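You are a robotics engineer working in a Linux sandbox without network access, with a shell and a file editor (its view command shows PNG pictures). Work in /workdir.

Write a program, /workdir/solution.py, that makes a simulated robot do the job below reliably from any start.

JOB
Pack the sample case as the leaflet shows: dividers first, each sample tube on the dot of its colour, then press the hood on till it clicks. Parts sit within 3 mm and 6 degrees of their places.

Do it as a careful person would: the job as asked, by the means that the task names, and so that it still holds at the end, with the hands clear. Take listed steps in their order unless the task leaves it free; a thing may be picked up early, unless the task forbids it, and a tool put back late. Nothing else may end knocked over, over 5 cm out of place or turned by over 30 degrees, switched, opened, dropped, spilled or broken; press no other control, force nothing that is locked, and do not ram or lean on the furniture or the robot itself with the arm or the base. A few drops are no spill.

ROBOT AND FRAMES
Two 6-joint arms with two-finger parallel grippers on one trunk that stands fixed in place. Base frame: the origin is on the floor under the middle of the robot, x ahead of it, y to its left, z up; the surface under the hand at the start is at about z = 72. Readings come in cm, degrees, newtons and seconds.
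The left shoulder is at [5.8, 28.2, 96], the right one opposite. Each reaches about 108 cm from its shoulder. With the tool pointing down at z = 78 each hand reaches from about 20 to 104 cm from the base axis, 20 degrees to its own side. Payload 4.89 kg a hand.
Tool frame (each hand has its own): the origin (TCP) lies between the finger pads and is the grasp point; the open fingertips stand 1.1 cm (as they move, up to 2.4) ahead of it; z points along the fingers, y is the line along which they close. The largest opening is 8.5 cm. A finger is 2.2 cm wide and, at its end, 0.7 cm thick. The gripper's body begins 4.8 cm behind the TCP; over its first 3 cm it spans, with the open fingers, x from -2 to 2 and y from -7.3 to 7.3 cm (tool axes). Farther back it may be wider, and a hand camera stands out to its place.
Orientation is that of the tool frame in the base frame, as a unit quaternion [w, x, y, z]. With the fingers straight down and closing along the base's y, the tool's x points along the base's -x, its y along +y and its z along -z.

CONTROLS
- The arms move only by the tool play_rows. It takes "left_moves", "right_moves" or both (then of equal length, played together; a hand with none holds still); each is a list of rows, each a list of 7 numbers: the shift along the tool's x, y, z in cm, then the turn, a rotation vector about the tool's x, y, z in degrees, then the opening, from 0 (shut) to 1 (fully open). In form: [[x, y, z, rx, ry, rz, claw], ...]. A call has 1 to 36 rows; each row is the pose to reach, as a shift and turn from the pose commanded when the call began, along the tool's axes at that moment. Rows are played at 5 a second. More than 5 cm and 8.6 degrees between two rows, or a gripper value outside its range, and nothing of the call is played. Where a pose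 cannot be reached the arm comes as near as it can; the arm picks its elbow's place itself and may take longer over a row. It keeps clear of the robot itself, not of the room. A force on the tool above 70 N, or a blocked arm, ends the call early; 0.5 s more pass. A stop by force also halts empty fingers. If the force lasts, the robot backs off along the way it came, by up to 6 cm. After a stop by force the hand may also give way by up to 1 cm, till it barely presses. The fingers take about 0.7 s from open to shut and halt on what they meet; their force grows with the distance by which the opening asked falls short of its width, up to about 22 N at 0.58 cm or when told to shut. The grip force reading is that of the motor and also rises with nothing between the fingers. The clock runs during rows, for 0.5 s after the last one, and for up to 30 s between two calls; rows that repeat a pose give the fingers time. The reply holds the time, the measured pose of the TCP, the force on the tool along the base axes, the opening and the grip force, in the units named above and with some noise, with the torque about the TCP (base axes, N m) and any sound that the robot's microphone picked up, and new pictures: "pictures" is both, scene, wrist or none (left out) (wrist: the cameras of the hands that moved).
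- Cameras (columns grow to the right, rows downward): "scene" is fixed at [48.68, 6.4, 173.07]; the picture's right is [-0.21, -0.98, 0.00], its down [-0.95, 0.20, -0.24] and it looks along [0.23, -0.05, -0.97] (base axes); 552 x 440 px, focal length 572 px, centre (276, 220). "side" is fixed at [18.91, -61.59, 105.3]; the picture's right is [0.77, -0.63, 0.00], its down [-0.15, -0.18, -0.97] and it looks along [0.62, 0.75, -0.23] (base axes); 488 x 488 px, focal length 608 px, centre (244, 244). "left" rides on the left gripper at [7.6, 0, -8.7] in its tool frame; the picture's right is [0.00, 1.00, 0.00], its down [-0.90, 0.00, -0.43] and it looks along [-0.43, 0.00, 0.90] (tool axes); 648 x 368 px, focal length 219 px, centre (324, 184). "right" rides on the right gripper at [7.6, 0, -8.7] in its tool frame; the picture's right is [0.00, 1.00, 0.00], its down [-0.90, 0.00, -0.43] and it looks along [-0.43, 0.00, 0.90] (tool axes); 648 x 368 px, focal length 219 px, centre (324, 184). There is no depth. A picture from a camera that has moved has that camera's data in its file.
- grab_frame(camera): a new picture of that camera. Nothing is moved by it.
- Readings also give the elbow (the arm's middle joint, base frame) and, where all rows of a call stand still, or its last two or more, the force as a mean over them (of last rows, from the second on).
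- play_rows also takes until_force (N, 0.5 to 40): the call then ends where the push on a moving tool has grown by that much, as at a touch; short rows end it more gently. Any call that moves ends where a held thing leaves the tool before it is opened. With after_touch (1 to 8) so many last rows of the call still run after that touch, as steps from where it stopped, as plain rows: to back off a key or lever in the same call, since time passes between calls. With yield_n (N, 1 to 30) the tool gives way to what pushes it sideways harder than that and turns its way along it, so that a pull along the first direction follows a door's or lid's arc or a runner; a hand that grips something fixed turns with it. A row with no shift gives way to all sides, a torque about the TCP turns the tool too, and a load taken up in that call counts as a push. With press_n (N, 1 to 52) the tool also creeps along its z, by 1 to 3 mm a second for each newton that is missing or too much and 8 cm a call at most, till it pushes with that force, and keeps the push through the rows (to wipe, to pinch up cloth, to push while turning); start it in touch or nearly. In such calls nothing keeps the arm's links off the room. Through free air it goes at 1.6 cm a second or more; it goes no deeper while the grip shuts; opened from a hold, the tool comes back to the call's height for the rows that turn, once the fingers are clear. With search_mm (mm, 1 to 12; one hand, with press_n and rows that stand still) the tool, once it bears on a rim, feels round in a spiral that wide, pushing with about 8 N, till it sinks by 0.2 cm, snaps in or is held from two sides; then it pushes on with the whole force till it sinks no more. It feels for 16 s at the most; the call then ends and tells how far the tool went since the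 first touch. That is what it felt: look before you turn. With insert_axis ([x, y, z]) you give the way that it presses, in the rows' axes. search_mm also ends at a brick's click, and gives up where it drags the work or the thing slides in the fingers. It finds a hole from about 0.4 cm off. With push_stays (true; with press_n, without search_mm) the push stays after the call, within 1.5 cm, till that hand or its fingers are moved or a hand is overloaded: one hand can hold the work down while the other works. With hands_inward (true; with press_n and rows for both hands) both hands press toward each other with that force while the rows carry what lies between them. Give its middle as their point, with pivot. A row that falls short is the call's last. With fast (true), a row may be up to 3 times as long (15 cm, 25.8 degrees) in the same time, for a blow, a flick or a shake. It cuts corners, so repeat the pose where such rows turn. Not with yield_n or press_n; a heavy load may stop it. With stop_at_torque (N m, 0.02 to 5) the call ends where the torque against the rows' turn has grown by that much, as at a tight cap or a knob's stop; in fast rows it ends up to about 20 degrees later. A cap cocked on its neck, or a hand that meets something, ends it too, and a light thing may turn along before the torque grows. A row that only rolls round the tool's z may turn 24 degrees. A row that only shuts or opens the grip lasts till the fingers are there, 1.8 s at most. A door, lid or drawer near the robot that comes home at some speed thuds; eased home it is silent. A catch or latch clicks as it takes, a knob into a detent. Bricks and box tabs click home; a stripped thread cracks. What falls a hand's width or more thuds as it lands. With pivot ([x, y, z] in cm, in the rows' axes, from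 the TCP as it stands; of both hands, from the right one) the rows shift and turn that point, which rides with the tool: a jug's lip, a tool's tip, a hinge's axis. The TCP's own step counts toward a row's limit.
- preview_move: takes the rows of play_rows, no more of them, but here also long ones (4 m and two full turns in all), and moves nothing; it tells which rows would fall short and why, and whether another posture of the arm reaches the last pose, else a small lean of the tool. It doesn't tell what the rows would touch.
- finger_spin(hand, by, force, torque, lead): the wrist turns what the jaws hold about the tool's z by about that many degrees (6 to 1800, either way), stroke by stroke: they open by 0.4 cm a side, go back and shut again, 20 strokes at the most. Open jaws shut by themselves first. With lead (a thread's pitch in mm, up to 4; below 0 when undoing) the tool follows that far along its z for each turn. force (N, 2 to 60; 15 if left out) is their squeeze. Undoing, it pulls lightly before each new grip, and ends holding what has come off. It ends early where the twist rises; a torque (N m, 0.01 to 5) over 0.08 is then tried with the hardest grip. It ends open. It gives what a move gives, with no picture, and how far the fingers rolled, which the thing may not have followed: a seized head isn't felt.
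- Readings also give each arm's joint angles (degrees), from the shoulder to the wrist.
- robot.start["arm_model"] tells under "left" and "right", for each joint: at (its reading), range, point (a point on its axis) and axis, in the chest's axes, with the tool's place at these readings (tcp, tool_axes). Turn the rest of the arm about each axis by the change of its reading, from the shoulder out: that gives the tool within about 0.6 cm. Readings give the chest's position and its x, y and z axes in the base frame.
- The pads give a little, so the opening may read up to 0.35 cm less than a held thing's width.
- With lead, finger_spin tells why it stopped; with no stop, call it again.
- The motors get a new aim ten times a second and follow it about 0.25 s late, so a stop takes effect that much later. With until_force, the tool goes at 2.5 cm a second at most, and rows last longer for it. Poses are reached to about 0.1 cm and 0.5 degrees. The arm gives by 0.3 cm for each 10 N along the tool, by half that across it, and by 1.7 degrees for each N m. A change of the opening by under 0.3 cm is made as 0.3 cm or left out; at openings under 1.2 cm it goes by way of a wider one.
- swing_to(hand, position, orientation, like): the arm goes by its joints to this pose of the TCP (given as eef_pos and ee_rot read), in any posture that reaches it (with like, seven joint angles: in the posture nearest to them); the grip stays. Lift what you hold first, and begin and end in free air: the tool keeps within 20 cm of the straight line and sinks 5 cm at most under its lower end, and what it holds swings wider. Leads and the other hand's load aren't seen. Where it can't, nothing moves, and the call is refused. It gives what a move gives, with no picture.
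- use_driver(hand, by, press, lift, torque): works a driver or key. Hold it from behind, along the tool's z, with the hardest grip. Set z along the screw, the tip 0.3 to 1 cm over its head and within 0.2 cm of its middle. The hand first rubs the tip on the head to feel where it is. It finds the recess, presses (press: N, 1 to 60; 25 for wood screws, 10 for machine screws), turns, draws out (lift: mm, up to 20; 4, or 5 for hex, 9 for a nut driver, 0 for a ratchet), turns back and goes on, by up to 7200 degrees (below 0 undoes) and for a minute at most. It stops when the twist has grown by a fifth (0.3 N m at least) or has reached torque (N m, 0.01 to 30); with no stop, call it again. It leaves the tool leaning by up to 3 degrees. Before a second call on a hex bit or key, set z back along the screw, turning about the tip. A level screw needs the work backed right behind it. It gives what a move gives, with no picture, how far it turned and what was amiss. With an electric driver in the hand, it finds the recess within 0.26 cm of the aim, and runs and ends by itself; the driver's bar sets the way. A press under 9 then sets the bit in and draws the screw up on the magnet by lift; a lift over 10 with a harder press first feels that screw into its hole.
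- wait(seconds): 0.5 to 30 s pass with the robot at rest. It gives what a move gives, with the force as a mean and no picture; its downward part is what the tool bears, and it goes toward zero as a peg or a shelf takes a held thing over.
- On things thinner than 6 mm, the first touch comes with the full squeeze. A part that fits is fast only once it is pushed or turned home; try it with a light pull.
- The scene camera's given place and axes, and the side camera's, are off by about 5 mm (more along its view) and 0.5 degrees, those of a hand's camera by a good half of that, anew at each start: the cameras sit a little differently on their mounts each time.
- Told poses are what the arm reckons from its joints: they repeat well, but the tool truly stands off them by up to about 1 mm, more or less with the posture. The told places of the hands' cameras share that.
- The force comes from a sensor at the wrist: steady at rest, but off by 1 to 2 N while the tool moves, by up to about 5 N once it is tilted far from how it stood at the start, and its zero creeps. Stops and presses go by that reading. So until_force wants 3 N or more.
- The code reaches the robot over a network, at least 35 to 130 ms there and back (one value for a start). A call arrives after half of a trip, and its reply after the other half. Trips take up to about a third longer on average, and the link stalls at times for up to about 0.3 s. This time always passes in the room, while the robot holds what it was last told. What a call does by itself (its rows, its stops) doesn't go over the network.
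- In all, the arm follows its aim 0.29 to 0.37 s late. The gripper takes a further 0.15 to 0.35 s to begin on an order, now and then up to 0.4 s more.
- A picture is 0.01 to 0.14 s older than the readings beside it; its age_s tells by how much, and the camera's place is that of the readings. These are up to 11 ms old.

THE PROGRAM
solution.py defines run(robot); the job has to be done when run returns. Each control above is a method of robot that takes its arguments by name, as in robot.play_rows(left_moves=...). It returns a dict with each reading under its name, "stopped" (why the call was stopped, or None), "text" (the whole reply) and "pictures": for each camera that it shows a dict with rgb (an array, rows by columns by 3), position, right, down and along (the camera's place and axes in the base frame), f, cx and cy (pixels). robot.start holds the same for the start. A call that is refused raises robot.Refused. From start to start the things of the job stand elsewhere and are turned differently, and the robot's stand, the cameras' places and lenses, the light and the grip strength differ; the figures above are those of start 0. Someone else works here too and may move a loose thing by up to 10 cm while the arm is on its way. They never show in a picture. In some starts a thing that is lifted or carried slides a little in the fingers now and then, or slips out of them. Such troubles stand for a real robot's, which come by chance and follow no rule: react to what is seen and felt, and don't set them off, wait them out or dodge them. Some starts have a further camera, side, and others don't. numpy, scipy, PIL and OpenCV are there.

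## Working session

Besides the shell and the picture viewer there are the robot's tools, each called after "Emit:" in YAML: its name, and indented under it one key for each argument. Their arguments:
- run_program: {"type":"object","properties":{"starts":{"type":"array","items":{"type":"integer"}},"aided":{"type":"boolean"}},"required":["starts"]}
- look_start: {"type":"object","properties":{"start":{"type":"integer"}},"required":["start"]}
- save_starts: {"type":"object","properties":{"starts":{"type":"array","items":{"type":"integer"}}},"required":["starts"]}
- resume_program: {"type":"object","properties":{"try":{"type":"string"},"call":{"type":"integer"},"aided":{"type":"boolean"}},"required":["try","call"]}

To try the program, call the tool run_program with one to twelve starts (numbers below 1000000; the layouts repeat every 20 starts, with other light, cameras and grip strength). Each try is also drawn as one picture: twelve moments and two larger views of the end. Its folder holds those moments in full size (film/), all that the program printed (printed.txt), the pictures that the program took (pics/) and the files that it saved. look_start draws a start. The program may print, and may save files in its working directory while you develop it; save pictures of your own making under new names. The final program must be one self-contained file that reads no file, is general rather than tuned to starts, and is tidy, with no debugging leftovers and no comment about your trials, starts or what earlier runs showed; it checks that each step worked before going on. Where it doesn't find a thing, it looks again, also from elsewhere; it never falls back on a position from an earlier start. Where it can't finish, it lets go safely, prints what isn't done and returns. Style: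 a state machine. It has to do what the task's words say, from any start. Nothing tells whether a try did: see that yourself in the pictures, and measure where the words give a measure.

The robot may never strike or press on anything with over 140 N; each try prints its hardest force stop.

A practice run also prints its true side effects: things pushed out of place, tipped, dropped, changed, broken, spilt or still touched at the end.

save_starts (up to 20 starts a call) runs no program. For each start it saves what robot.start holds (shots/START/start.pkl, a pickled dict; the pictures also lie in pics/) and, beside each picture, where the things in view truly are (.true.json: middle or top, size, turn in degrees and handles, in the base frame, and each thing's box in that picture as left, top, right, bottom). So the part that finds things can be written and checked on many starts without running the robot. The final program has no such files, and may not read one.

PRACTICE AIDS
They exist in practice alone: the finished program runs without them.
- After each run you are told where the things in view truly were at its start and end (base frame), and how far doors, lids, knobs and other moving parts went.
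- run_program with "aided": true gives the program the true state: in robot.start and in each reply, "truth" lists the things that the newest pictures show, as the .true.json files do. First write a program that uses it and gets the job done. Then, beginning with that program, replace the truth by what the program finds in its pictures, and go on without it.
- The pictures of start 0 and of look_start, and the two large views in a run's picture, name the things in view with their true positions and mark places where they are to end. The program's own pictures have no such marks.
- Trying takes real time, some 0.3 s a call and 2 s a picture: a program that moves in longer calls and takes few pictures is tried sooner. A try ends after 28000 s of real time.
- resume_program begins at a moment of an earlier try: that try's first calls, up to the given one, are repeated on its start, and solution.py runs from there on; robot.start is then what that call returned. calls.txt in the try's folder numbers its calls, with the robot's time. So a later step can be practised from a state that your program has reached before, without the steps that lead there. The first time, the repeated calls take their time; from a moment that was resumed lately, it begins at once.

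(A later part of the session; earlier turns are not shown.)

```bash
cd /workdir && cat src/p0_head.py src/p3_hands.py; cat src/harness.py
```

```text
"""Pack the sample case: dividers, each tube on the dot of its colour, then the hood.

The things are found with the two hand cameras by fitting their shapes to the pictures.
A state machine takes them in the leaflet's order and checks each one before it goes on.
Lengths are in cm, angles in degrees, forces in N; a pose is a 4 x 4 matrix.
"""
import itertools
from enum import Enum, auto
from functools import cached_property
from typing import NamedTuple

import cv2
import numpy as np
from numpy.linalg import inv, norm
from scipy.ndimage import gaussian_filter1d
from scipy.spatial.transform import Rotation

TABLE = 72.0
UP = np.array([0.0, 0.0, 1.0])


# ---------------------------------------------------------------- poses

def move(x=0.0, y=0.0, z=0.0):
    pose = np.eye(4)
    pose[:3, 3] = x, y, z
    return pose


def turn(axis, degrees):
    pose = np.eye(4)
    pose[:3, :3] = Rotation.from_euler(axis, degrees, degrees=True).as_matrix()
    return pose


def flat(x, y, yaw, z=TABLE):
    return move(x, y, z) @ turn('z', yaw)


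def step(values):
    """The pose of a shift and a rotation vector (six values), or the poses of many."""
    values = np.asarray(values, float)
    pose = np.tile(np.eye(4), values.shape[:-1] + (1, 1))
    pose[..., :3, :3] = Rotation.from_rotvec(values[..., 3:], degrees=True).as_matrix()
    pose[..., :3, 3] = values[..., :3]
    return pose


def between(first, second):
    """The shift and rotation vector that lead from one pose to another, in the first one's axes."""
    change = inv(first) @ second
    return np.r_[change[:3, 3], Rotation.from_matrix(change[:3, :3]).as_rotvec(degrees=True)]


def apply(pose, points):
    return np.asarray(points, float) @ pose[:3, :3].T + pose[:3, 3]


def place(pose):
    return pose[:3, 3]


def placed(pose, point):
    """The same orientation at another place."""
    return move(*(np.asarray(point) - place(pose))) @ pose


def nearest(poses, pose):
    """Of several poses, the one that is turned least against a given one."""
    return max(poses, key=lambda other: (other[:3, :3] * pose[:3, :3]).sum())


def bearing(vector):
    return np.degrees(np.arctan2(vector[1], vector[0]))


def tilt(pose):
    return np.degrees(np.arccos(np.clip(pose[2, 2], -1, 1)))


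def wrap(angle, period=360):
    return (angle + period / 2) % period - period / 2


def unit(vectors):
    return vectors / (norm(vectors, axis=-1, keepdims=True) + 1e-12)


def grid(*axes):
    return np.array(list(itertools.product(*axes)), float)


def circle(count):
    angles = np.arange(count) * 2 * np.pi / count
    return np.c_[np.cos(angles), np.sin(angles), np.zeros(count)]


# ---------------------------------------------------------------- hands

FULL_OPENING = 8.5
CLEAR_HEIGHT = TABLE + 9.5
DOWN = np.diag([-1.0, 1.0, -1.0, 1.0])
LENS = (7.6, 0.0, -8.7)


class Trouble(Exception):
    """A step did not work as it should."""


class Misfit(Trouble):
    """A part will not go in, however it is tried."""


def hand_blocks(tool, gap):
    return [block.at(tool) for block in finger_blocks(gap) + WRIST]


def lowest(blocks):
    return min(block.corners()[:, 2].min() for block in blocks)


def room(blocks, others):
    """The least gap between two sets of boxes, where they are near each other."""
    gaps = [one.gap(other) for one in blocks for other in others
            if norm(place(one.pose) - place(other.pose)) < norm(one.half) + norm(other.half) + 3]
    return min(gaps + [3.0])


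def raised(pose, height):
    return move(z=height) @ pose


class Posture(NamedTuple):
    stretch: float    # from the shoulder to the end of the forearm
    bottom: float     # the height of that end's underside
    roll: float       # of the wrist
    aside: float      # how far the tool points out of the arm's plane


class Rig:
    """The robot with its two hands and its latest readings."""

    def __init__(self, robot):
        self.robot, self.reply = robot, robot.start
        self.hands = [Hand(self, 'left', 1), Hand(self, 'right', -1)]
        self.hands[0].other, self.hands[1].other = self.hands[::-1]
        self.clicked = False

    def play(self, **arguments):
        try:
            self.reply = self.robot.play_rows(**arguments)
        except self.robot.Refused as refusal:
            raise Trouble(f'a move was refused: {refusal}') from refusal
        self.clicked |= any(sound in self.reply['text'] for sound in ('snap', 'click'))
        return self.reply


class Hand:
    def __init__(self, rig, name, side):
        self.rig, self.name, self.side = rig, name, side
        self.other = None
        self.mount = np.zeros(6)
        self.aim, self.opening = self.pose, min(self.gap, FULL_OPENING)
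        self.home = flat(44, 50 * side, 0, TABLE + 28) @ DOWN
        self.base = np.add(rig.reply['chest position'], rig.reply['arm_model'][name]['point'][0])

    def read(self, key):
        return self.rig.reply[f'{self.name}_{key}']

    @property
    def pose(self):
        w, x, y, z = self.read('ee_rot')
        pose = move(*self.read('eef_pos'))
        pose[:3, :3] = Rotation.from_quat([x, y, z, w]).as_matrix()
        return pose

    @property
    def gap(self):
        return max(self.read('finger_gap'), 0.0)

    def holds(self, width):
        return self.opening == 0 and 0.55 * width < self.gap < min(1.5 * width, width + 0.3)

    def posture(self, tool):
        """How the arm stands when the tool is at a pose."""
        wrist = apply(tool, (0, 0, -24.2)) - self.base
        radius = max(np.hypot(*wrist[:2]), 14.0)
        heading = np.radians(bearing(wrist)) + self.side * np.arcsin(13.4 / radius)
        ahead = np.array([np.cos(heading), np.sin(heading), 0])
        across = np.array([-ahead[1], ahead[0], 0])
        link = unit(np.cross(tool[:3, 2], across))
        joint = wrist - 10 * link
        roll = np.degrees(np.arctan2(link @ tool[:3, 1], -link @ tool[:3, 0]))
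        return Posture(np.hypot(joint @ ahead, joint[2]), self.base[2] + joint[2] - 6.3, roll,
                       np.degrees(np.arcsin(across @ tool[:3, 2])))

    def effort(self, tool):
        """How awkward a pose is for this arm; infinite where it is out of reach or the forearm comes low."""
        stretch, bottom, roll, aside = self.posture(tool)
        if not 24 < stretch < 80.3 or bottom < CLEAR_HEIGHT or abs(roll) > 160 or abs(aside) > 70:
            return np.inf
        return (max(stretch - 72, 0) / 6) ** 2 + (roll / 90) ** 2 + (max(-self.side * tool[1, 3], 0) / 20) ** 2

    def follow(self, poses, **options):
        """Move through some poses, a row each. Tells whether a touch ended the move."""
        rows = [[*between(self.aim, pose).tolist(), self.opening / FULL_OPENING] for pose in poses]
        stopped = self.rig.play(**{f'{self.name}_moves': rows}, **options)['stopped']
        error = between(poses[-1], self.pose)
        astray = norm(error[:3]) > 1.0 or norm(error[3:]) > 4
        if stopped or astray or 'press_n' in options:
            self.aim = self.pose
        elif np.any(np.abs(rows)[:, :6] > 1e-6):
            self.aim = poses[-1] @ step(0.3 * error)
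        if stopped and 'held thing' in stopped:
            raise Trouble('it slipped out of the fingers')
        if stopped and 'blocked' in stopped or (stopped or astray) and not {'until_force', 'press_n'} & set(options):
            raise Trouble(f'the {self.name} hand did not get there: {stopped}')
        return bool(stopped or astray)

    def go(self, target=None, opening=None, pace=4.0, hold=0, **options):
        """Move straight to a pose, `pace` cm a row, and stay there for `hold` rows."""
        self.opening = self.opening if opening is None else opening
        way = np.zeros(6) if target is None else between(self.aim, target)
        count = int(np.clip(np.ceil(max(norm(way[:3]) / pace, norm(way[3:]) / 8)), 1, 36 - hold))
        shares = np.minimum(np.arange(1, count + hold + 1) / count, 1)
        return self.follow(self.aim @ step(shares[:, None] * way), **options)

    def feel(self, target, force=4.0, pace=0.5, **options):
        """Move slowly to a pose; tells whether something was met on the way."""
        return self.go(target, pace=pace, until_force=force, **options)

    def jiggle(self, directions, width):
        """Bear down lightly and slide to and fro, so that a part that has caught on an edge drops in."""
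        shifts = [share * width * way for way in directions for share in (0.5, 1, 1, 0, -1, -1, -0.5, 0)]
        self.follow([move(*shift) @ raised(self.aim, -0.1) for shift in shifts])

    def push(self, force):
        self.go(hold=7, press_n=force, insert_axis=(-self.aim[2, :3]).tolist())

    def grip(self, opening):
        self.go(opening=opening, hold=3)

    def rise(self, load=(), pace=2.0):
        """Go straight up till the hand and its load are above everything on the table."""
        missing = CLEAR_HEIGHT - lowest(hand_blocks(self.aim, self.gap) + [block.at(self.aim) for block in load])
        if missing > 0.6:
            self.go(raised(self.aim, missing), pace=pace)

    def travel(self, target, opening=None, pace=4.0, **options):
        """Move through free air, turning the wrist the way that keeps it within its range."""
        first, last = self.posture(self.aim).roll, self.posture(target).roll
        if abs(last - first) > 90:
            start, end = self.aim @ turn('z', -first), target @ turn('z', -last)
            self.go(start @ step(between(start, end) / 2) @ turn('z', (first + last) / 2), opening, pace)
        self.go(target, opening, pace, **options)

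    def park(self):
        if norm(between(self.aim, self.home)) > 2:
            self.rise()
            self.travel(self.home)

    def take_turn(self):
        """Have the other hand make room, and get clear of the table."""
        self.other.park()
        self.rise()

    def view(self, picture):
        return View(picture, self.mount, [block.at(self.pose) for block in finger_blocks(self.gap)]
                    + hand_blocks(self.other.pose, self.other.gap))

    def look(self, target=None, opening=None, pace=4.0):
        """A picture from a pose, taken at rest."""
        if target is None:
            return self.view(self.rig.robot.grab_frame(camera=self.name)['pictures'][self.name])
        self.travel(target, opening, pace, hold=2, pictures='wrist')
        return self.view(self.rig.reply['pictures'][self.name])

    def viewpoint(self, point, distance, yaw=0.0, pitch=0.0, roll=0.0):
        """A pose within reach from which the camera sees a point clear of the fingers."""
        outward = flat(*point[:2], bearing(np.subtract(point, self.base)), point[2])
        stand = DOWN @ turn('yx', (pitch, roll)) @ move(0.22 * distance - LENS[0], 0, -distance - LENS[2])
        for leans, share in itertools.product((range(0, 26, 5), range(30, 56, 5), (-10, -20, -30)), (1, 0.6, 0.3, 0)):
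            for lean in leans:
                tool = outward @ turn('y', -lean) @ turn('z', share * yaw - 10 * self.side) @ stand
                tool = raised(tool, max(CLEAR_HEIGHT - lowest(hand_blocks(tool, FULL_OPENING)), 0))
                stretch, _, twist, _ = self.posture(tool)
                if stretch < 78 and abs(twist) < 140 and self.side * tool[1, 3] > -32 and self.effort(tool) < np.inf:
                    return tool
        raise Trouble(f'the {self.name} hand finds no place to look from')




# ================================================================ DEV HARNESS (not in the final program)
import sys, pickle, time, traceback, copy
np.set_printoptions(precision=2, suppress=True, linewidth=170)
LOG = []; EVENTS = []; NOTES = []; JOB = [None]; STATE = ['']; CALLS = [0]
def note(*a):
    NOTES.append(' '.join(str(x) for x in a))
def _truth(r):
    T = r.get('truth')
    return None if T is None else (T['things'] if isinstance(T, dict) else T)
_view = Hand.view
def view(self, picture):
    v = _view(self, picture); j = JOB[0]; r = LASTR[0]
    v.index = len(LOG)
    LOG.append(dict(pic={**picture, 'rgb': cv2.imencode('.png', picture['rgb'])[1]}, hand=self.name, T=self.pose, gap=self.gap, To=self.other.pose, gapo=self.other.gap,
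                    mount=self.mount.copy(), truth=_truth(r), state=STATE[0], part=j.part.name if j.part else None, call=CALLS[0]))
    return v
Hand.view = view
LASTR = [None]
class Spy:
    def __init__(s, robot): s.robot = robot; s.start = robot.start; s.Refused = robot.Refused
    def __getattr__(s, n):
        def f(**k):
            r = getattr(s.robot, n)(**k); LASTR[0] = r; CALLS[0] += 1
            extra = [l for l in r['text'].split('\n') if l and not l.startswith(('time', 'left_', 'right_', 'chest', 'right joints', 'left joints'))] if n == 'play_rows' else []
            if n == 'play_rows':
                h = 'left' if 'left_moves' in k else 'right'
                if extra or r['stopped'] or 'press_n' in k:
                    note('   #%d' % CALLS[0], h[0], np.array(r[h + '_eef_pos']), 'F', r[h + '_contact_force'], 'T', r[h + '_ft_torque'], 'gap', r[h + '_finger_gap'], (r['stopped'] or '').replace('the force on the tool changed by as much as', 'force')[:60], [e[:150] for e in extra if e[:20] not in (r['stopped'] or '')])
            return r
        return f
def _near(name, pose, part):
    want = {'Divider': 'divider', 'Tube': 'sample tube', 'Hood': 'case hood'}[type(part).__name__] if part else 'sample case'
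    mid = part.middle(pose) if part else apply(pose, 1.55 * UP)
    T = [t for l in LOG[-2:] for t in (l['truth'] or []) if t['name'].endswith(want)]
    if not T: return ''
    t = min(T[::-1], key=lambda t: round(norm(mid - t['centre']), 1))
    return 'err%s tilt %.1f/%s' % (mid - t['centre'], tilt(pose), t['tilt'])
_S = Sighting.__init__
SIGHT = []
def _sinit(s, *a, **k): _S(s, *a, **k); SIGHT.append('%.2f+%.2f' % (s.edges, s.paint))
Sighting.__init__ = _sinit
def _wrap(cls, name, after):
    old = getattr(cls, name)
    def new(self, *a, **k):
        n = len(SIGHT); out = old(self, *a, **k); after(self, out, a, ' '.join(SIGHT[n:][:7]).replace('0.', '.')); return out
    setattr(cls, name, new)
def _ix(views): return [v.index for v in views]
_wrap(World, 'find_case', lambda w, o, a, s: (note('  case', _ix(a[0]), o if o is None else round(o, 2), s, _near('', w.case, None) if o is not None else ''), EVENTS.append(('case', _ix(a[0]), w.case, [p.name for p in w.parts if p.packed]))))
_wrap(World, 'find', lambda w, o, a, s: (note('  find', a[0].name, _ix(a[1]), o, s, (_near('', a[0].pose, a[0]) + (' LOOSE' if a[0].shape is a[0].loose else '')) if o else ''), EVENTS.append(('loose' if a[0].shape is a[0].loose else 'find', _ix(a[1]), a[0].pose if o else None, a[0].name))))
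_wrap(World, 'refine', lambda w, o, a, s: (note('  refine', a[0].name, _ix(a[1]), o, s, _near('', a[0].pose, a[0])), EVENTS.append(('loose' if a[0].shape is a[0].loose else 'refine', _ix(a[1]), a[0].pose, a[0].name))))
_wrap(World, 'confirm', lambda w, o, a, s: note('  confirm', o, between(w.case @ a[0].seat, a[0].pose)))
_wrap(World, 'fallen', lambda w, o, a, s: note('  fallen', ' '.join('%.2f+%.2f' % (x.edges, x.paint) for x in o)))
_m = Job.see_hold
def see_hold(j, views):
    g = j.grip; o = _m(j, views)
    note('  hold', _ix(views), ' '.join(SIGHT[-2:]), 'slid', between(inv(g.pose), inv(j.grip.pose)), _near('', j.part.pose, j.part))
    EVENTS.append(('loose', _ix(views), j.part.pose, j.part.name)); return o
Job.see_hold = see_hold
_ch = Job.check_hold
def check_hold(j):
    _ch(j)
    if sys._getframe(1).f_code.co_name == 'lower': note('  height', round(j.height(), 2))
Job.check_hold = check_hold
_sv = Job.side_view
def side_view(j, p):
    t = _sv(j, p); d = unit(apply(t, LENS)[:2] - p[:2]); note('  side az %.0f off %.0f' % (bearing(d), np.degrees(np.arccos(min(1, abs(d @ j.hand.pose[:2, 1])))))); return t
Job.side_view = side_view
_pg = plan_grasp
def plan_grasp(*a):
    t = time.process_time(); o = _pg(*a)
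    if len(a) > 3: return o
    note('  plan', o.hand and (o.hand.name, 'cost %.1f slant %.0f width %.1f' % (o.cost, 180 - tilt(o.pose @ o.grip.pose), o.grip.width), o.grip.final), 'cpu %.1f' % (time.process_time() - t)); return o
CAL = []
_cal = calibrate
def calibrate(*a):
    o = _cal(*a); CAL.append((round(o[1], 2), _near('', o[0], None))); return o
SNAP = {}
for st in State:
    if hasattr(Job, st.name.lower()):
        def mk(n, old):
            def new(j):
                STATE[0] = n; w = j.world
                SNAP[CALLS[0]] = dict(state=n, case=w.case, rack=w.rack, parts={p.name: (p.pose, p.packed, p.inspected, p.shape is p.loose) for p in w.parts}, part=j.part.name if j.part else None, homes={p.name: p.home for p in w.parts},
                                      hand=j.rig.hands.index(j.hand) if j.hand else None, grip=j.grip and tuple(j.grip), origin=j.origin, setbacks=j.setbacks, clicked=j.rig.clicked, mounts=[h.mount.copy() for h in j.rig.hands],
                                      aims=[h.aim for h in j.rig.hands], openings=[h.opening for h in j.rig.hands], uncal=len(j.uncalibrated))
                note(n.upper(), j.part.name if j.part else '', j.hand.name if j.hand else '', '#%d' % CALLS[0], 't=%.0f' % j.rig.reply['time'])
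                try: return old(j)
                except Trouble as t: note('TROUBLE', t); raise
                finally:
                    if n == 'calibrate': note('  mounts', j.rig.hands[0].mount, j.rig.hands[1].mount, ' '.join(SIGHT[-8:]), CAL[-1:])
            return new
        setattr(Job, st.name.lower(), mk(st.name.lower(), getattr(Job, st.name.lower())))
_print = print
def print(*a):
    note('>', *a)
    if not str(a[0]).startswith('packed'): _print(*a)
def restore(j, s):
    w = j.world; w.case, w.rack = s['case'], s['rack']
    if isinstance(s['parts'], list): s['part'] = None if s['part'] is None else w.parts[s['part']].name; s['parts'] = {p.name: x for p, x in zip(w.parts, s['parts'])}
    w.parts[:] = [p for p in w.parts if p.name in s['parts']]
    for p, (pose, packed, ins, loose) in zip(w.parts, s['parts'].values()): p.pose, p.packed, p.inspected, p.shape = pose, packed, ins, p.loose if loose else p.standing
    for p in w.parts: p.home = s['homes'][p.name] if 'homes' in s else flat(*place(w.rack)[:2], bearing(w.rack[:, 0])) @ move(0, 4.5) if p.packed or p.name == s['part'] else None
    j.part = {p.name: p for p in w.parts}.get(s['part']); j.hand = None if s['hand'] is None else j.rig.hands[s['hand']]
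    j.grip, j.origin, j.rig.clicked = s['grip'] and Grip(*s['grip']), s['origin'], s['clicked']; j.uncalibrated = j.rig.hands[2 - s['uncal']:]
    for h, m, a, o in zip(j.rig.hands, s['mounts'], s['aims'], s['openings']): h.mount[:] = m; h.aim = a; h.opening = o
    j.setbacks = s.get('setbacks', 1)
    first = [getattr(j, s['state'])]; real = j.calibrate
    j.calibrate = lambda: first.pop()() if first else real()
def run(robot):
    t0 = time.process_time(); j = JOB[0] = Job(Spy(robot)); LASTR[0] = robot.start
    if RESUME: restore(j, RESUME); CALLS[0] = RESUME['call']
    try:
        EXTRA(j); j.run()
    except Exception: _print(traceback.format_exc()[-1200:]); note(traceback.format_exc())
    finally:
        _print('calls', CALLS[0], 'pics', len(LOG), 'cpu %.0f' % (time.process_time() - t0), 't %.0f' % j.rig.reply['time'])
        pickle.dump((LOG[:50], EVENTS), open('log.pkl', 'wb')); [pickle.dump(LOG[i:i + 50], open('log%03d.pkl' % i, 'wb')) for i in range(50, len(LOG), 50)]; pickle.dump(SNAP, open('snap.pkl', 'wb')); open('notes.txt', 'w').write('\n'.join(NOTES))
RESUME = None
def EXTRA(j): pass
```

```bash
cd /workdir && cat src/p1_shapes.py src/p4_parts.py
```

```text
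# ---------------------------------------------------------------- shapes

CORNERS = grid((-1, 1), (-1, 1), (-1, 1))


class Block:
    """A box, for what hides things and for what the hands must stay clear of."""

    def __init__(self, pose, half):
        self.pose, self.half = pose, np.asarray(half, float)

    @classmethod
    def spanning(cls, xs, ys, zs):
        ends = np.sort([xs, ys, zs], axis=1)
        return cls(move(*ends.mean(1)), np.diff(ends)[:, 0] / 2)

    def at(self, pose):
        return Block(pose @ self.pose, self.half)

    def corners(self):
        return apply(self.pose, CORNERS * self.half)

    def core(self):
        """Some points well inside."""
        return apply(self.pose, grid(*[(-0.7, 0, 0.7)] * 3) * np.maximum(self.half - 0.3, 0))

    def contains(self, points):
        return (abs(apply(inv(self.pose), points)) < self.half + 0.07).all(1)

    def hides(self, points, eye):
        back = inv(self.pose)
        start = apply(back, points)
        way = unit(apply(back, eye) - start) + 1e-9
        sides = np.stack([(-self.half - start) / way, (self.half - start) / way])
        enter, leave = sides.min(0).max(1), sides.max(0).min(1)
        return leave > np.maximum(enter, 0) + 0.12

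    def gap(self, other):
        """The room between two boxes along the best separating axis; below 0 they overlap."""
        mine, theirs = self.pose[:3, :3].T, other.pose[:3, :3].T
        across = np.cross(mine[:, None], theirs[None]).reshape(9, 3)
        axes = np.vstack([mine, theirs, unit(across[norm(across, axis=1) > 0.05])])
        reach = abs(axes @ mine.T) @ self.half + abs(axes @ theirs.T) @ other.half
        return (abs(axes @ (place(other.pose) - place(self.pose))) - reach).max()


class Shape:
    """A thing's edges, its painted spots and its bulk, in its own frame (origin at its foot).

    An edge point has the normals of the two faces that meet there, and a sign: 1 where the
    first face looks lighter than what lies beyond the edge, 0 where that isn't known.
    A spot with a negative weight lies beside the thing and should not have the paint.
    `enough` lists how well edges and paint have to match for the thing to count as seen.
    """

    def __init__(self, *enough):
        self.enough = enough
        self.edges = np.zeros((0, 10))
        self.spots = []
        self.blocks = []
        self.flanks = []
        self.opaque = True

    def edges_from(self, eye):
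        """The edges, with the outlines that the round parts have from that point."""
        edges = [self.edges]
        distance = np.hypot(*eye[:2])
        for radius, low, high in self.flanks:
            if distance > 2.5 * radius:
                for s in (-1, 1):
                    side = turn('z', bearing(eye) + s * np.degrees(np.arccos(radius / distance)))[:3, 0]
                    face = unit(np.cross(UP, side)) * -s
                    edges += [[*(radius * side + z * UP), *face, *side, 0] for z in np.arange(low, high, 0.25)]
        return np.vstack(edges)

    def edge(self, points, face, side, sign=0):
        columns = np.broadcast_arrays(np.atleast_2d(points), face, side)
        self.edges = np.vstack([self.edges, np.c_[(*columns, np.full(len(columns[0]), sign))]])

    def line(self, first, last, face, side, sign=0, spacing=0.4):
        count = max(3, int(norm(np.subtract(last, first)) / spacing))
        self.edge(np.linspace(first, last, count), face, side, sign)

    def frame(self, x, y, z, face=1, side=1, sign=0, trim=0.3):
        """A level rectangle; face -1 is an underside, side -1 an opening."""
        for s in (-1, 1):
            self.line((trim - x, s * y, z), (x - trim, s * y, z), face * UP, (0, s * side, 0), sign)
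            self.line((s * x, trim - y, z), (s * x, y - trim, z), face * UP, (s * side, 0, 0), sign)

    def ring(self, centre, radius, count, face=1):
        self.edge(circle(count) * radius + centre, face * UP, circle(count))

    def paint(self, name, points, weight):
        self.spots.append((name, np.atleast_2d(points).astype(float), weight))

    def box(self, xs, ys, zs):
        self.blocks.append(Block.spanning(xs, ys, zs))

    def barrel(self, radius, zs):
        for angle in range(0, 180, 45):
            piece = Block.spanning((-0.93 * radius, 0.93 * radius), (-0.38 * radius, 0.38 * radius), zs)
            self.blocks.append(piece.at(turn('z', angle)))

    def include(self, other, pose, weight=1.0):
        """Take in the paint and the bulk of a thing that sits in this one."""
        self.spots += [(name, apply(pose, points), weight * w) for name, points, w in other.spots if w > 0]
        self.blocks += [block.at(pose) for block in other.blocks]


PITCH = 4.2
FLOOR = 0.5
RIM = 3.1
LEDGE = 1.6
DOTS = {colour: ((i % 4 - 1.5) * PITCH, (0.5 - i // 4) * PITCH) for i, colour in enumerate(
    ('black', 'red', 'yellow', 'blue', 'white', 'green', 'orange', 'purple'))}
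LONG, SHORT, THICK, HIGH, NOTCH = 8.2, 4.0, 0.15, 2.5, 0.2
CROSSINGS = (-PITCH, 0, PITCH)
RACK_TOP = 1.2
RACK_SLOTS = (4.5, 1.5, -1.5, -4.5)
TUBE_RADIUS, KNOB_RADIUS, CAP_FOOT, CAP_TOP, KNOB_TOP = 1.79, 0.8, 4.52, 5.16, 6.55
HOOD_HALF, HOOD_TOP, HOOD_WALL, HANDLE_HALF, HANDLE_TOP = (9.0, 4.8), 6.4, 0.3, (3.5, 0.6), 8.2


def case_shape(covered=()):
    """The empty case, without the dots of the colours that are covered."""
    shape = Shape()
    shape.frame(8.64, 4.44, RIM, sign=1)
    shape.frame(8.26, 4.06, RIM, side=-1, sign=1)
    shape.frame(9.05, 4.85, LEDGE, sign=1)
    for s in (-1, 1):
        shape.box((-8.64, 8.64), (s * 4.06, s * 4.44), (0, RIM))
        shape.box((s * 8.26, s * 8.64), (-4.44, 4.44), (0, RIM))
    for s in (-1, 1):
        shape.box((-9.05, 9.05), (s * 4.44, s * 4.85), (0, LEDGE))
        shape.box((s * 8.64, s * 9.05), (-4.44, 4.44), (0, LEDGE))
    shape.box((-8.26, 8.26), (-4.06, 4.06), (0, FLOOR))
    for colour, (x, y) in DOTS.items():
        if colour not in covered:
            shape.ring((x, y, FLOOR + 0.03), 1.385, 24)
            shape.paint('soot' if colour == 'black' else colour, circle(4) * 0.75 + (x, y, FLOOR), 1)
    shape.paint('mat', grid((-7, -2.5, 2.5, 7), (-4.1, 0, 4.1), [2.5]), -2)
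    shape.paint('mat', np.vstack([grid((-7, 0, 7), (-5.8, 5.8), [1.5]), grid((-10, 10), (-3, 3), [1.5])]), 1)
    return shape


def divider_shape(half):
    """A divider that stands in a slot, so that only its top can be relied on."""
    shape = Shape((0.67, 0.2), (0.9, 0.08))
    ends = [-half, *(x + s * NOTCH for x in CROSSINGS for s in (-1, 1) if half == LONG), half]
    for first, last in zip(ends[::2], ends[1::2]):
        for s in (-1, 1):
            shape.line((first + 0.2, s * THICK, HIGH), (last - 0.2, s * THICK, HIGH), UP, (0, s, 0), 1, 0.3)
        for x, s in ((first, -1), (last, 1)):
            shape.edge(grid([x], np.linspace(-0.05, 0.05, 4), [HIGH]), UP, (s, 0, 0), 1)
    shape.box((-half, half), (-THICK, THICK), (0, HIGH))
    shape.paint('white', grid(np.linspace(0.3 - half, half - 0.3, 8), [0], [HIGH - 0.05]), 1)
    shape.paint('white', grid((-half - 0.4, half + 0.4), [0], [HIGH]), -0.3)
    return shape


def plate_shape(half):
    """A divider that is free all round. The long one is notched at its top, a short one at its foot."""
    shape = Shape((0.67, 0.2))
    shape.edges = divider_shape(half).edges * ([1] * 9 + [0])
    notches, zs = (CROSSINGS, (1.45, 2.3)) if half == LONG else ([0], (0.2, 1.05))
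    for s in (-1, 1):
        face, y = (0, s, 0), s * THICK
        shape.line((0.2 - half, y, 0), (half - 0.2, y, 0), face, -UP, 0, 0.3)
        for end in (-1, 1):
            shape.line((end * half, y, 0.2), (end * half, y, HIGH - 0.2), face, (end, 0, 0), 0, 0.15)
            for x in notches:
                shape.line((x - end * NOTCH, y, zs[0]), (x - end * NOTCH, y, zs[1]), face, (end, 0, 0), 0, 0.15)
    shape.box((-half, half), (-THICK, THICK), (0, HIGH))
    along = np.linspace(0.4 - half, half - 0.4, 6)
    shape.paint('white', grid(along, [0], (0.4, HIGH / 2, HIGH - 0.4)), 2)
    shape.paint('white', np.vstack([grid(along, [0], (-0.6, HIGH + 0.6)),
                                    grid((-half - 0.6, half + 0.6), [0], (0.5, 1.0, 1.5, 2.0))]), -1)
    return shape


def rack_shape():
    shape = Shape((0.45, 0.2))
    shape.frame(8.8, 5.5, RACK_TOP)
    shape.box((-8.8, 8.8), (-5.5, 5.5), (0, RACK_TOP))
    shape.paint('wood', grid((-8.2, -6, 6, 8.2), (-4.9, -3, 0, 3), [RACK_TOP]), 3)
    shape.paint('wood', np.vstack([grid((-7, 0, 7), (-6.3, 6.3), [RACK_TOP]),
                                   grid((-9.6, 9.6), (-4, 0, 4), [RACK_TOP])]), -2)
    return shape


def leaflet_shape():
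    """A leaflet on its stand, which leans back along x from its front edge."""
    shape = Shape((0.5, 0.3))
    board, half, length = turn('y', -55), 21.0, 32.0
    rising, _, face = board[:3, :3].T
    shape.line((0, 0.5 - half, 0.1), (0, half - 0.5, 0.1), face, -rising, 1, 0.8)
    for s in (-1, 1):
        shape.line((0, s * half, 0.1), (0, s * half, 0.1) + length * rising, face, (0, s, 0), 0, 0.8)
    shape.blocks = [Block.spanning((0, length), (-half, half), (-12, 0)).at(board)]
    shape.paint('white', apply(board, grid((1.2, 6, 12, 18), (-20, -14, -7, 0, 7, 14, 20), [0])), 1)
    shape.paint('mat', apply(board, grid((1.2, 4), (-20, -10, 0, 10, 20), [0])), -1)
    shape.paint('mat', np.vstack([grid([-1.2], (-20, -10, 0, 10, 20), [0]), grid((0, 2), (-23, 23), [0])]), 1)
    return shape


def tube_shape(colour, upright):
    """A tube. Where it isn't upright, its body may hide the coloured cap."""
    shape = Shape((0.6, 0.3), (0.52, 0.75), (0.74, 0.3 if upright else 0.12))
    shape.ring(0 * UP, TUBE_RADIUS, 24, face=-1)
    shape.ring(CAP_FOOT * UP, TUBE_RADIUS, 36, face=-1)
    shape.ring(CAP_TOP * UP, TUBE_RADIUS, 36)
    shape.ring(KNOB_TOP * UP, KNOB_RADIUS, 20)
    shape.flanks = [(TUBE_RADIUS, 0.4, CAP_TOP - 0.1), (KNOB_RADIUS, CAP_TOP + 0.2, KNOB_TOP - 0.15)]
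    shape.barrel(TUBE_RADIUS, (0, CAP_TOP))
    shape.barrel(KNOB_RADIUS, (CAP_TOP, KNOB_TOP))
    if upright:
        shape.paint(colour, np.vstack([circle(10) * 1.45 + (0, 0, 4.85), circle(4) * 0.45 + (0, 0, 6.1)]), 1)
        shape.paint(colour, circle(12) * 2.4 + (0, 0, 5.0), -0.7)
    else:
        upper, beads = circle(18)[6:13], grid([0], (-0.9, 0, 0.9), (0.8, 2.0, 3.2))
        shape.paint(colour, np.vstack([upper * 1.7 + (0, 0, 4.9), upper[1::2] * 0.6 + (0, 0, 5.7),
                                       upper[1::2] * 0.6 + (0, 0, 6.25)]), 1)
        shape.paint(colour, beads, 0.3)
        shape.paint('mat', beads, -0.5)
        shape.paint(colour, np.vstack([grid([0], (-2.5, 2.5), (1, 3, 4.85)), grid([0], (-1.5, 1.5), (6.2, 6.7)),
                                       grid([0], (-0.5, 0.5), (-1.3, 7.5))]), -0.9)
    return shape


def hood_shape():
    """The hood. Its rounded edges lie a little within its bulk; it looks bluish or whitish, by the light."""
    shape = Shape((0.58, -np.inf))
    (x, y), (u, v) = HOOD_HALF, HANDLE_HALF
    for face, handle_end in ((1, HANDLE_TOP - 0.2), (-1, HOOD_TOP + 0.1)):
        shape.frame(x - 0.06, y - 0.05, HOOD_TOP - 0.3, face, trim=0.6)
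        shape.frame(u - 0.05, v - 0.03, handle_end, face, trim=0.25)
    shape.frame(x - 0.03, y - 0.03, 0, face=-1)
    shape.opaque = False
    shape.box((-x, x), (-y, y), (0, HOOD_TOP))
    shape.box((-u, u), (-v, v), (HOOD_TOP, HANDLE_TOP))
    top = grid((-8.3, -6, -2, 2, 6, 8.3), (-4.1, -2, 2, 4.1), [HOOD_TOP])
    beside = np.vstack([grid((-7, -2.5, 2.5, 7), (-5.7, 5.7), [HOOD_TOP]), grid((-9.9, 9.9), (-3, 0, 3), [HOOD_TOP])])
    for name, weight in (('haze', 1), ('white', 0.5)):
        shape.paint(name, top, weight)
        shape.paint(name, beside, -0.7 * weight)
    shape.paint('mat', top, -0.7)
    shape.paint('mat', np.vstack([grid((-9, -6, -2, 2, 6, 9), (-5.9, 5.9), [0]), grid((-10.1, 10.1), (-4, 0, 4), [0])]), 0.6)
    return shape


def fingertip(gap):
    """How far the fingertips stand ahead of the TCP: the fingers swing on links."""
    return np.sqrt(5.715 ** 2 - (gap / 2 - 0.48) ** 2) - 3.29


def finger_blocks(gap):
    """The fingers with their links, and the palm, in the tool frame."""
    tip, y = fingertip(gap), gap / 2
    blocks = [Block.spanning((-2, 2), (-4.3, 4.3), (-8, -4.8))]
    for s in (-1, 1):
        blocks += [Block.spanning((-1.1, 1.1), (s * y, s * (y + 0.75)), (tip - 3.8, tip)),
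                   Block.spanning((-0.9, 0.9), (s * y, s * (y + 1.45)), (tip - 4.0, tip - 0.55)),
                   Block.spanning((-1.5, 1.5), (s * y, s * (y + 2.3)), (tip - 5.8, tip - 4.0)),
                   Block.spanning((-1.5, 1.5), (s * y, s * (y + 3.2)), (-8, tip - 5.0))]
    return blocks


WRIST = [Block.spanning((-4.2, 4.2), (-4.2, 4.2), (-18, -8)),
         Block.spanning((-6, 6), (-6, 6), (-30, -18)),
         Block.spanning((3, 10), (-2, 2), (-13, -7))]


# ---------------------------------------------------------------- parts

LEVEL = np.array([0.5, 0.5, 0, 0, 0, 4.0])
ON_EDGE = np.array([0.6, 0.25, 0.3, 0, 1.0, 3.0])
UNCALIBRATED = np.array([0.5, 0.5, 0.6, 0.7, 0.7, 4.0])


class Grip(NamedTuple):
    """A way to hold a part, in the part's frame."""
    pose: np.ndarray      # of the tool
    away: np.ndarray      # the direction that the hand comes from
    width: float          # between the pads
    opening: float        # to come with
    cost: float
    final: bool           # whether the part can go into the case like this

    @classmethod
    def at(cls, spot, lean, width, opening, cost=0.0, final=True):
        """Down the spot's z with the fingertips at its origin, closing along its y and leaning about that line."""
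        slope = np.sin(np.radians(lean))
        tips = spot @ move(-1.2 * slope, 0, 1.1 * abs(slope)) @ DOWN @ turn('y', lean)
        pose = tips @ move(z=-fingertip(width))
        return cls(pose, spot[:3, 2] if abs(lean) < 40 else -pose[:3, 2], width, opening, cost, final)

    def tool(self, pose, distance=0.0):
        """The tool's pose for a part at a pose, while it is still some way off."""
        return pose @ move(*distance * self.away) @ self.pose

    def slide(self):
        """How freely the part can shift and turn between the pads, in its own axes."""
        closing = abs(self.pose[:3, 1]) > 0.7
        return np.r_[np.where(closing, 0.06, 0.25), np.where(closing, 2.5, 0.7)]


class Part:
    """A thing to pack. `seat` is its place in the case's frame, `pose` where it was last seen.

    It has one shape for when it stands as it should, and one for when it is held or has fallen.
    """

    def __init__(self, name, seat, standing, loose):
        self.name, self.seat = name, seat
        self.shape, self.standing, self.loose = standing, standing, loose
        self.pose = None
        self.home = None     # where it stood when a hand first went for it
        self.packed = self.inspected = False
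        self.misses = []     # where it seemed to be, but wasn't at a closer look
        self.fumbles = []    # the tool's poses at which it could not be taken

    def seats(self, case):
        """The poses in which the part is rightly in the case."""
        return [case @ self.seat @ turn('z', yaw) for yaw in self.twins]

    def sits_in(self, case):
        error = between(nearest(self.seats(case), self.pose), self.pose)
        return norm(error[:3]) < 0.35 and norm(error[3:] * (1, 1, self.play[5] > 0)) < 5

    def middle(self, pose=None):
        return apply(self.pose if pose is None else pose, self.height / 2 * UP)

    def blocks(self):
        return [] if self.pose is None else [block.at(self.pose) for block in self.shape.blocks]

    def lookalikes(self, pose):
        """The poses that are easily taken for this one."""
        return [pose]


class Divider(Part):
    height, twins = HIGH, (0, 180)
    entry = hover = RIM - FLOOR
    slack = 0.25
    play = np.array([0.3, 0.15, 0.25, 3, 3, 2])
    tumble = np.array([0.5, 0.4, 0.4, 12, 5, 5])
    paint, heart, stray = 'white', (0, 0, HIGH / 2), 13
    rests = [np.eye(4), move(0, HIGH / 2, THICK) @ turn('x', 90)]

    def __init__(self, name, half, seat):
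        super().__init__(name, seat, divider_shape(half), plate_shape(half))
        self.half = half
        xs, edge, inward = (CROSSINGS, HIGH, -1) if half == LONG else ([0], 0, 1)
        self.notches = np.vstack([grid(xs, (-THICK, THICK), edge + inward * np.linspace(0.3, 1.05, 4)),
                                  grid(xs, (-0.03, 0.03), [edge])])

    def attitudes(self):
        return [turn('xyz', angles) for angles in grid(range(-60, 91, 30), range(-24, 25, 12), range(0, 180, 9))]

    def turn_right_way(self, views, others):
        """Its outline is the same either way up; go by the side on which the notches show."""
        flipped = self.pose @ move(z=HIGH) @ turn('x', 180)
        this, that = (notching(apply(pose, self.notches), pose[:3, 0], views, others + self.blocks())
                      for pose in (self.pose, flipped))
        if that > this:
            self.shape, self.pose = self.loose, flipped

    def levelled(self):
        """Its pose when it is set upright with the lower end raised to the higher one."""
        ends = apply(self.pose, [(-self.half, 0, 0), (self.half, 0, 0)])
        return flat(*ends.mean(0)[:2], bearing(self.pose[:, 0]), ends[:, 2].max())

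    def grips(self):
        """By its faces, beside where another one will cross it. One that has fallen, also by its edges or its ends."""
        offsets, aside = ((0, 6.2), (4.6, 6.8)) if self.half == LONG else ((2.05,), (1.4, 2.9))
        grips = [Grip.at(move(x, 0, 1.0), lean, 2 * THICK, 1.8, 4.0 * (x > PITCH))
                 for x in offsets for lean in (0, -12, 12, -24, 24)]
        grips += [Grip.at(move(x, 0, z), 0, 2 * THICK, opening, 5.0)
                  for x in offsets for z, opening in ((1.6, 2.4), (2.0, 1.4))]
        face = move(0, -THICK, HIGH / 2) @ turn('x', -90)
        for yaw in (0, 180):
            grips += [Grip.at(move(s * x) @ face @ turn('z', yaw), lean, HIGH, opening, cost, False)
                      for x in aside for s in (-1, 1) for lean in (0, -25, 25) for opening, cost in ((3.4, 20), (3.0, 21.5))]
            grips += [Grip.at(move(x, 0, z) @ turn('y', 180) @ turn('z', yaw), lean, 2 * THICK, 1.8, cost, False)
                      for x in aside for lean in (-35, 35) for z, cost in ((1.5, 20), (0.7, 24))]
            if self.half == SHORT:
                grips += [Grip.at(face @ turn('z', yaw + 90), 0, 2 * SHORT, FULL_OPENING, 24, False)]
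        return grips


class Tube(Part):
    height, twins = KNOB_TOP, range(0, 360, 15)
    entry, hover = RIM - FLOOR, KNOB_TOP
    slack = 0.4
    play = np.array([0.4, 0.4, 0.2, 1.5, 1.5, 0])
    tumble = np.array([0.5, 0.5, 0.4, 7, 7, 0])
    heart, stray = (0, 0, 5.3), 24
    rests = [move(z=z) @ turn('y', slope) @ move(z=-KNOB_TOP / 2) for slope, z in ((90, TUBE_RADIUS), (131, 2.7))]

    def __init__(self, colour):
        super().__init__(f'{colour} tube', move(*DOTS[colour], FLOOR), tube_shape(colour, True), tube_shape(colour, False))
        self.paint = colour

    def attitudes(self):
        return [turn('yz', (slope, yaw)) for slope in range(0, 181, 15)
                for yaw in np.linspace(0, 360, 1 + int(24 * np.sin(np.radians(slope))), endpoint=False)]

    def lookalikes(self, pose):
        swings = [move(z=CAP_TOP) @ turn(axis, angle) @ move(z=-CAP_TOP) for axis in 'xy' for angle in (-9, 9)]
        return [pose @ change for change in swings + [move(z=shift) for shift in (0, -0.6, 0.6)]]

    def grips(self):
        """By its knob. One that lies, by its body, or slantwise by its knob where the body is hemmed in."""
        knob = move(z=CAP_TOP + 0.2)
        grips = [Grip.at(knob, lean, 2 * KNOB_RADIUS, 3.4, (lean / 30) ** 2) for lean in range(0, -33, -8)]
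        grips += [Grip.at(knob, lean, 2 * KNOB_RADIUS, 3.0, 24) for lean in (-45, -55, -65)]
        return grips + [Grip.at(move(-0.7, 0, z) @ turn('y', 90) @ turn('z', yaw), lean, 2 * TUBE_RADIUS, opening, cost, False)
                        for z, opening, cost in ((2.3, 5.0, 20), (2.3, 4.3, 21), (1.4, 4.3, 22))
                        for yaw in (0, 180) for lean in (-35, 0, 35)]


class Hood(Part):
    height, twins = HANDLE_TOP, (0, 180)
    entry, hover = RIM - LEDGE, FLOOR + KNOB_TOP - LEDGE
    slack = 0.55
    play = np.array([0.5, 0.5, 0.1, 0.3, 0.3, 3])
    tumble = np.array([0.6, 0.6, 0.6, 6, 5, 5])
    paint, heart, stray = 'grey', (0, 0, 7.4), 20
    rests = [move(z=z) @ turn('x', slope) @ move(z=-HANDLE_TOP / 2) for slope, z in ((155, 4.0), (90, HOOD_HALF[1]))]

    def __init__(self):
        super().__init__('hood', move(z=LEDGE), hood_shape(), hood_shape())

    def attitudes(self):
        return [turn('xyz', angles) for angles in grid(range(-36, 37, 12), range(-20, 21, 10), range(0, 180, 10))]

    def grips(self):
        """By its handle's sides, or by the ends where the arm must lean that way. Overturned, by an end wall."""
        spot = move(z=HOOD_TOP + 0.2)
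        grips = [Grip.at(spot, lean, 2 * HANDLE_HALF[1], 4.0) for lean in (0, -30, 30, -20, 20, -10, 10)]
        grips += [Grip.at(spot @ turn('z', 90), lean, 2 * HANDLE_HALF[0], 8.4, 5.0) for lean in range(-32, 1, 8)]
        wall = move(HOOD_HALF[0] - HOOD_WALL / 2, 0, 2.4) @ turn('y', 180)
        return grips + [Grip.at(wall @ turn('z', yaw), lean, HOOD_WALL, 3.0, 20, False)
                        for yaw in (-90, 90) for lean in (-52, -38, 38, 52)]


def packing_list():
    """The parts in the leaflet's order."""
    parts = [Divider('long divider', LONG, move(z=FLOOR))]
    parts += [Divider(f'{name} short divider', SHORT, flat(x, 0, 90, FLOOR))
              for name, x in zip(('first', 'second', 'third'), CROSSINGS)]
    parts += [Tube(colour) for colour in ('black', 'red', 'yellow', 'blue', 'purple', 'orange', 'green', 'white')]
    return parts + [Hood()]
```

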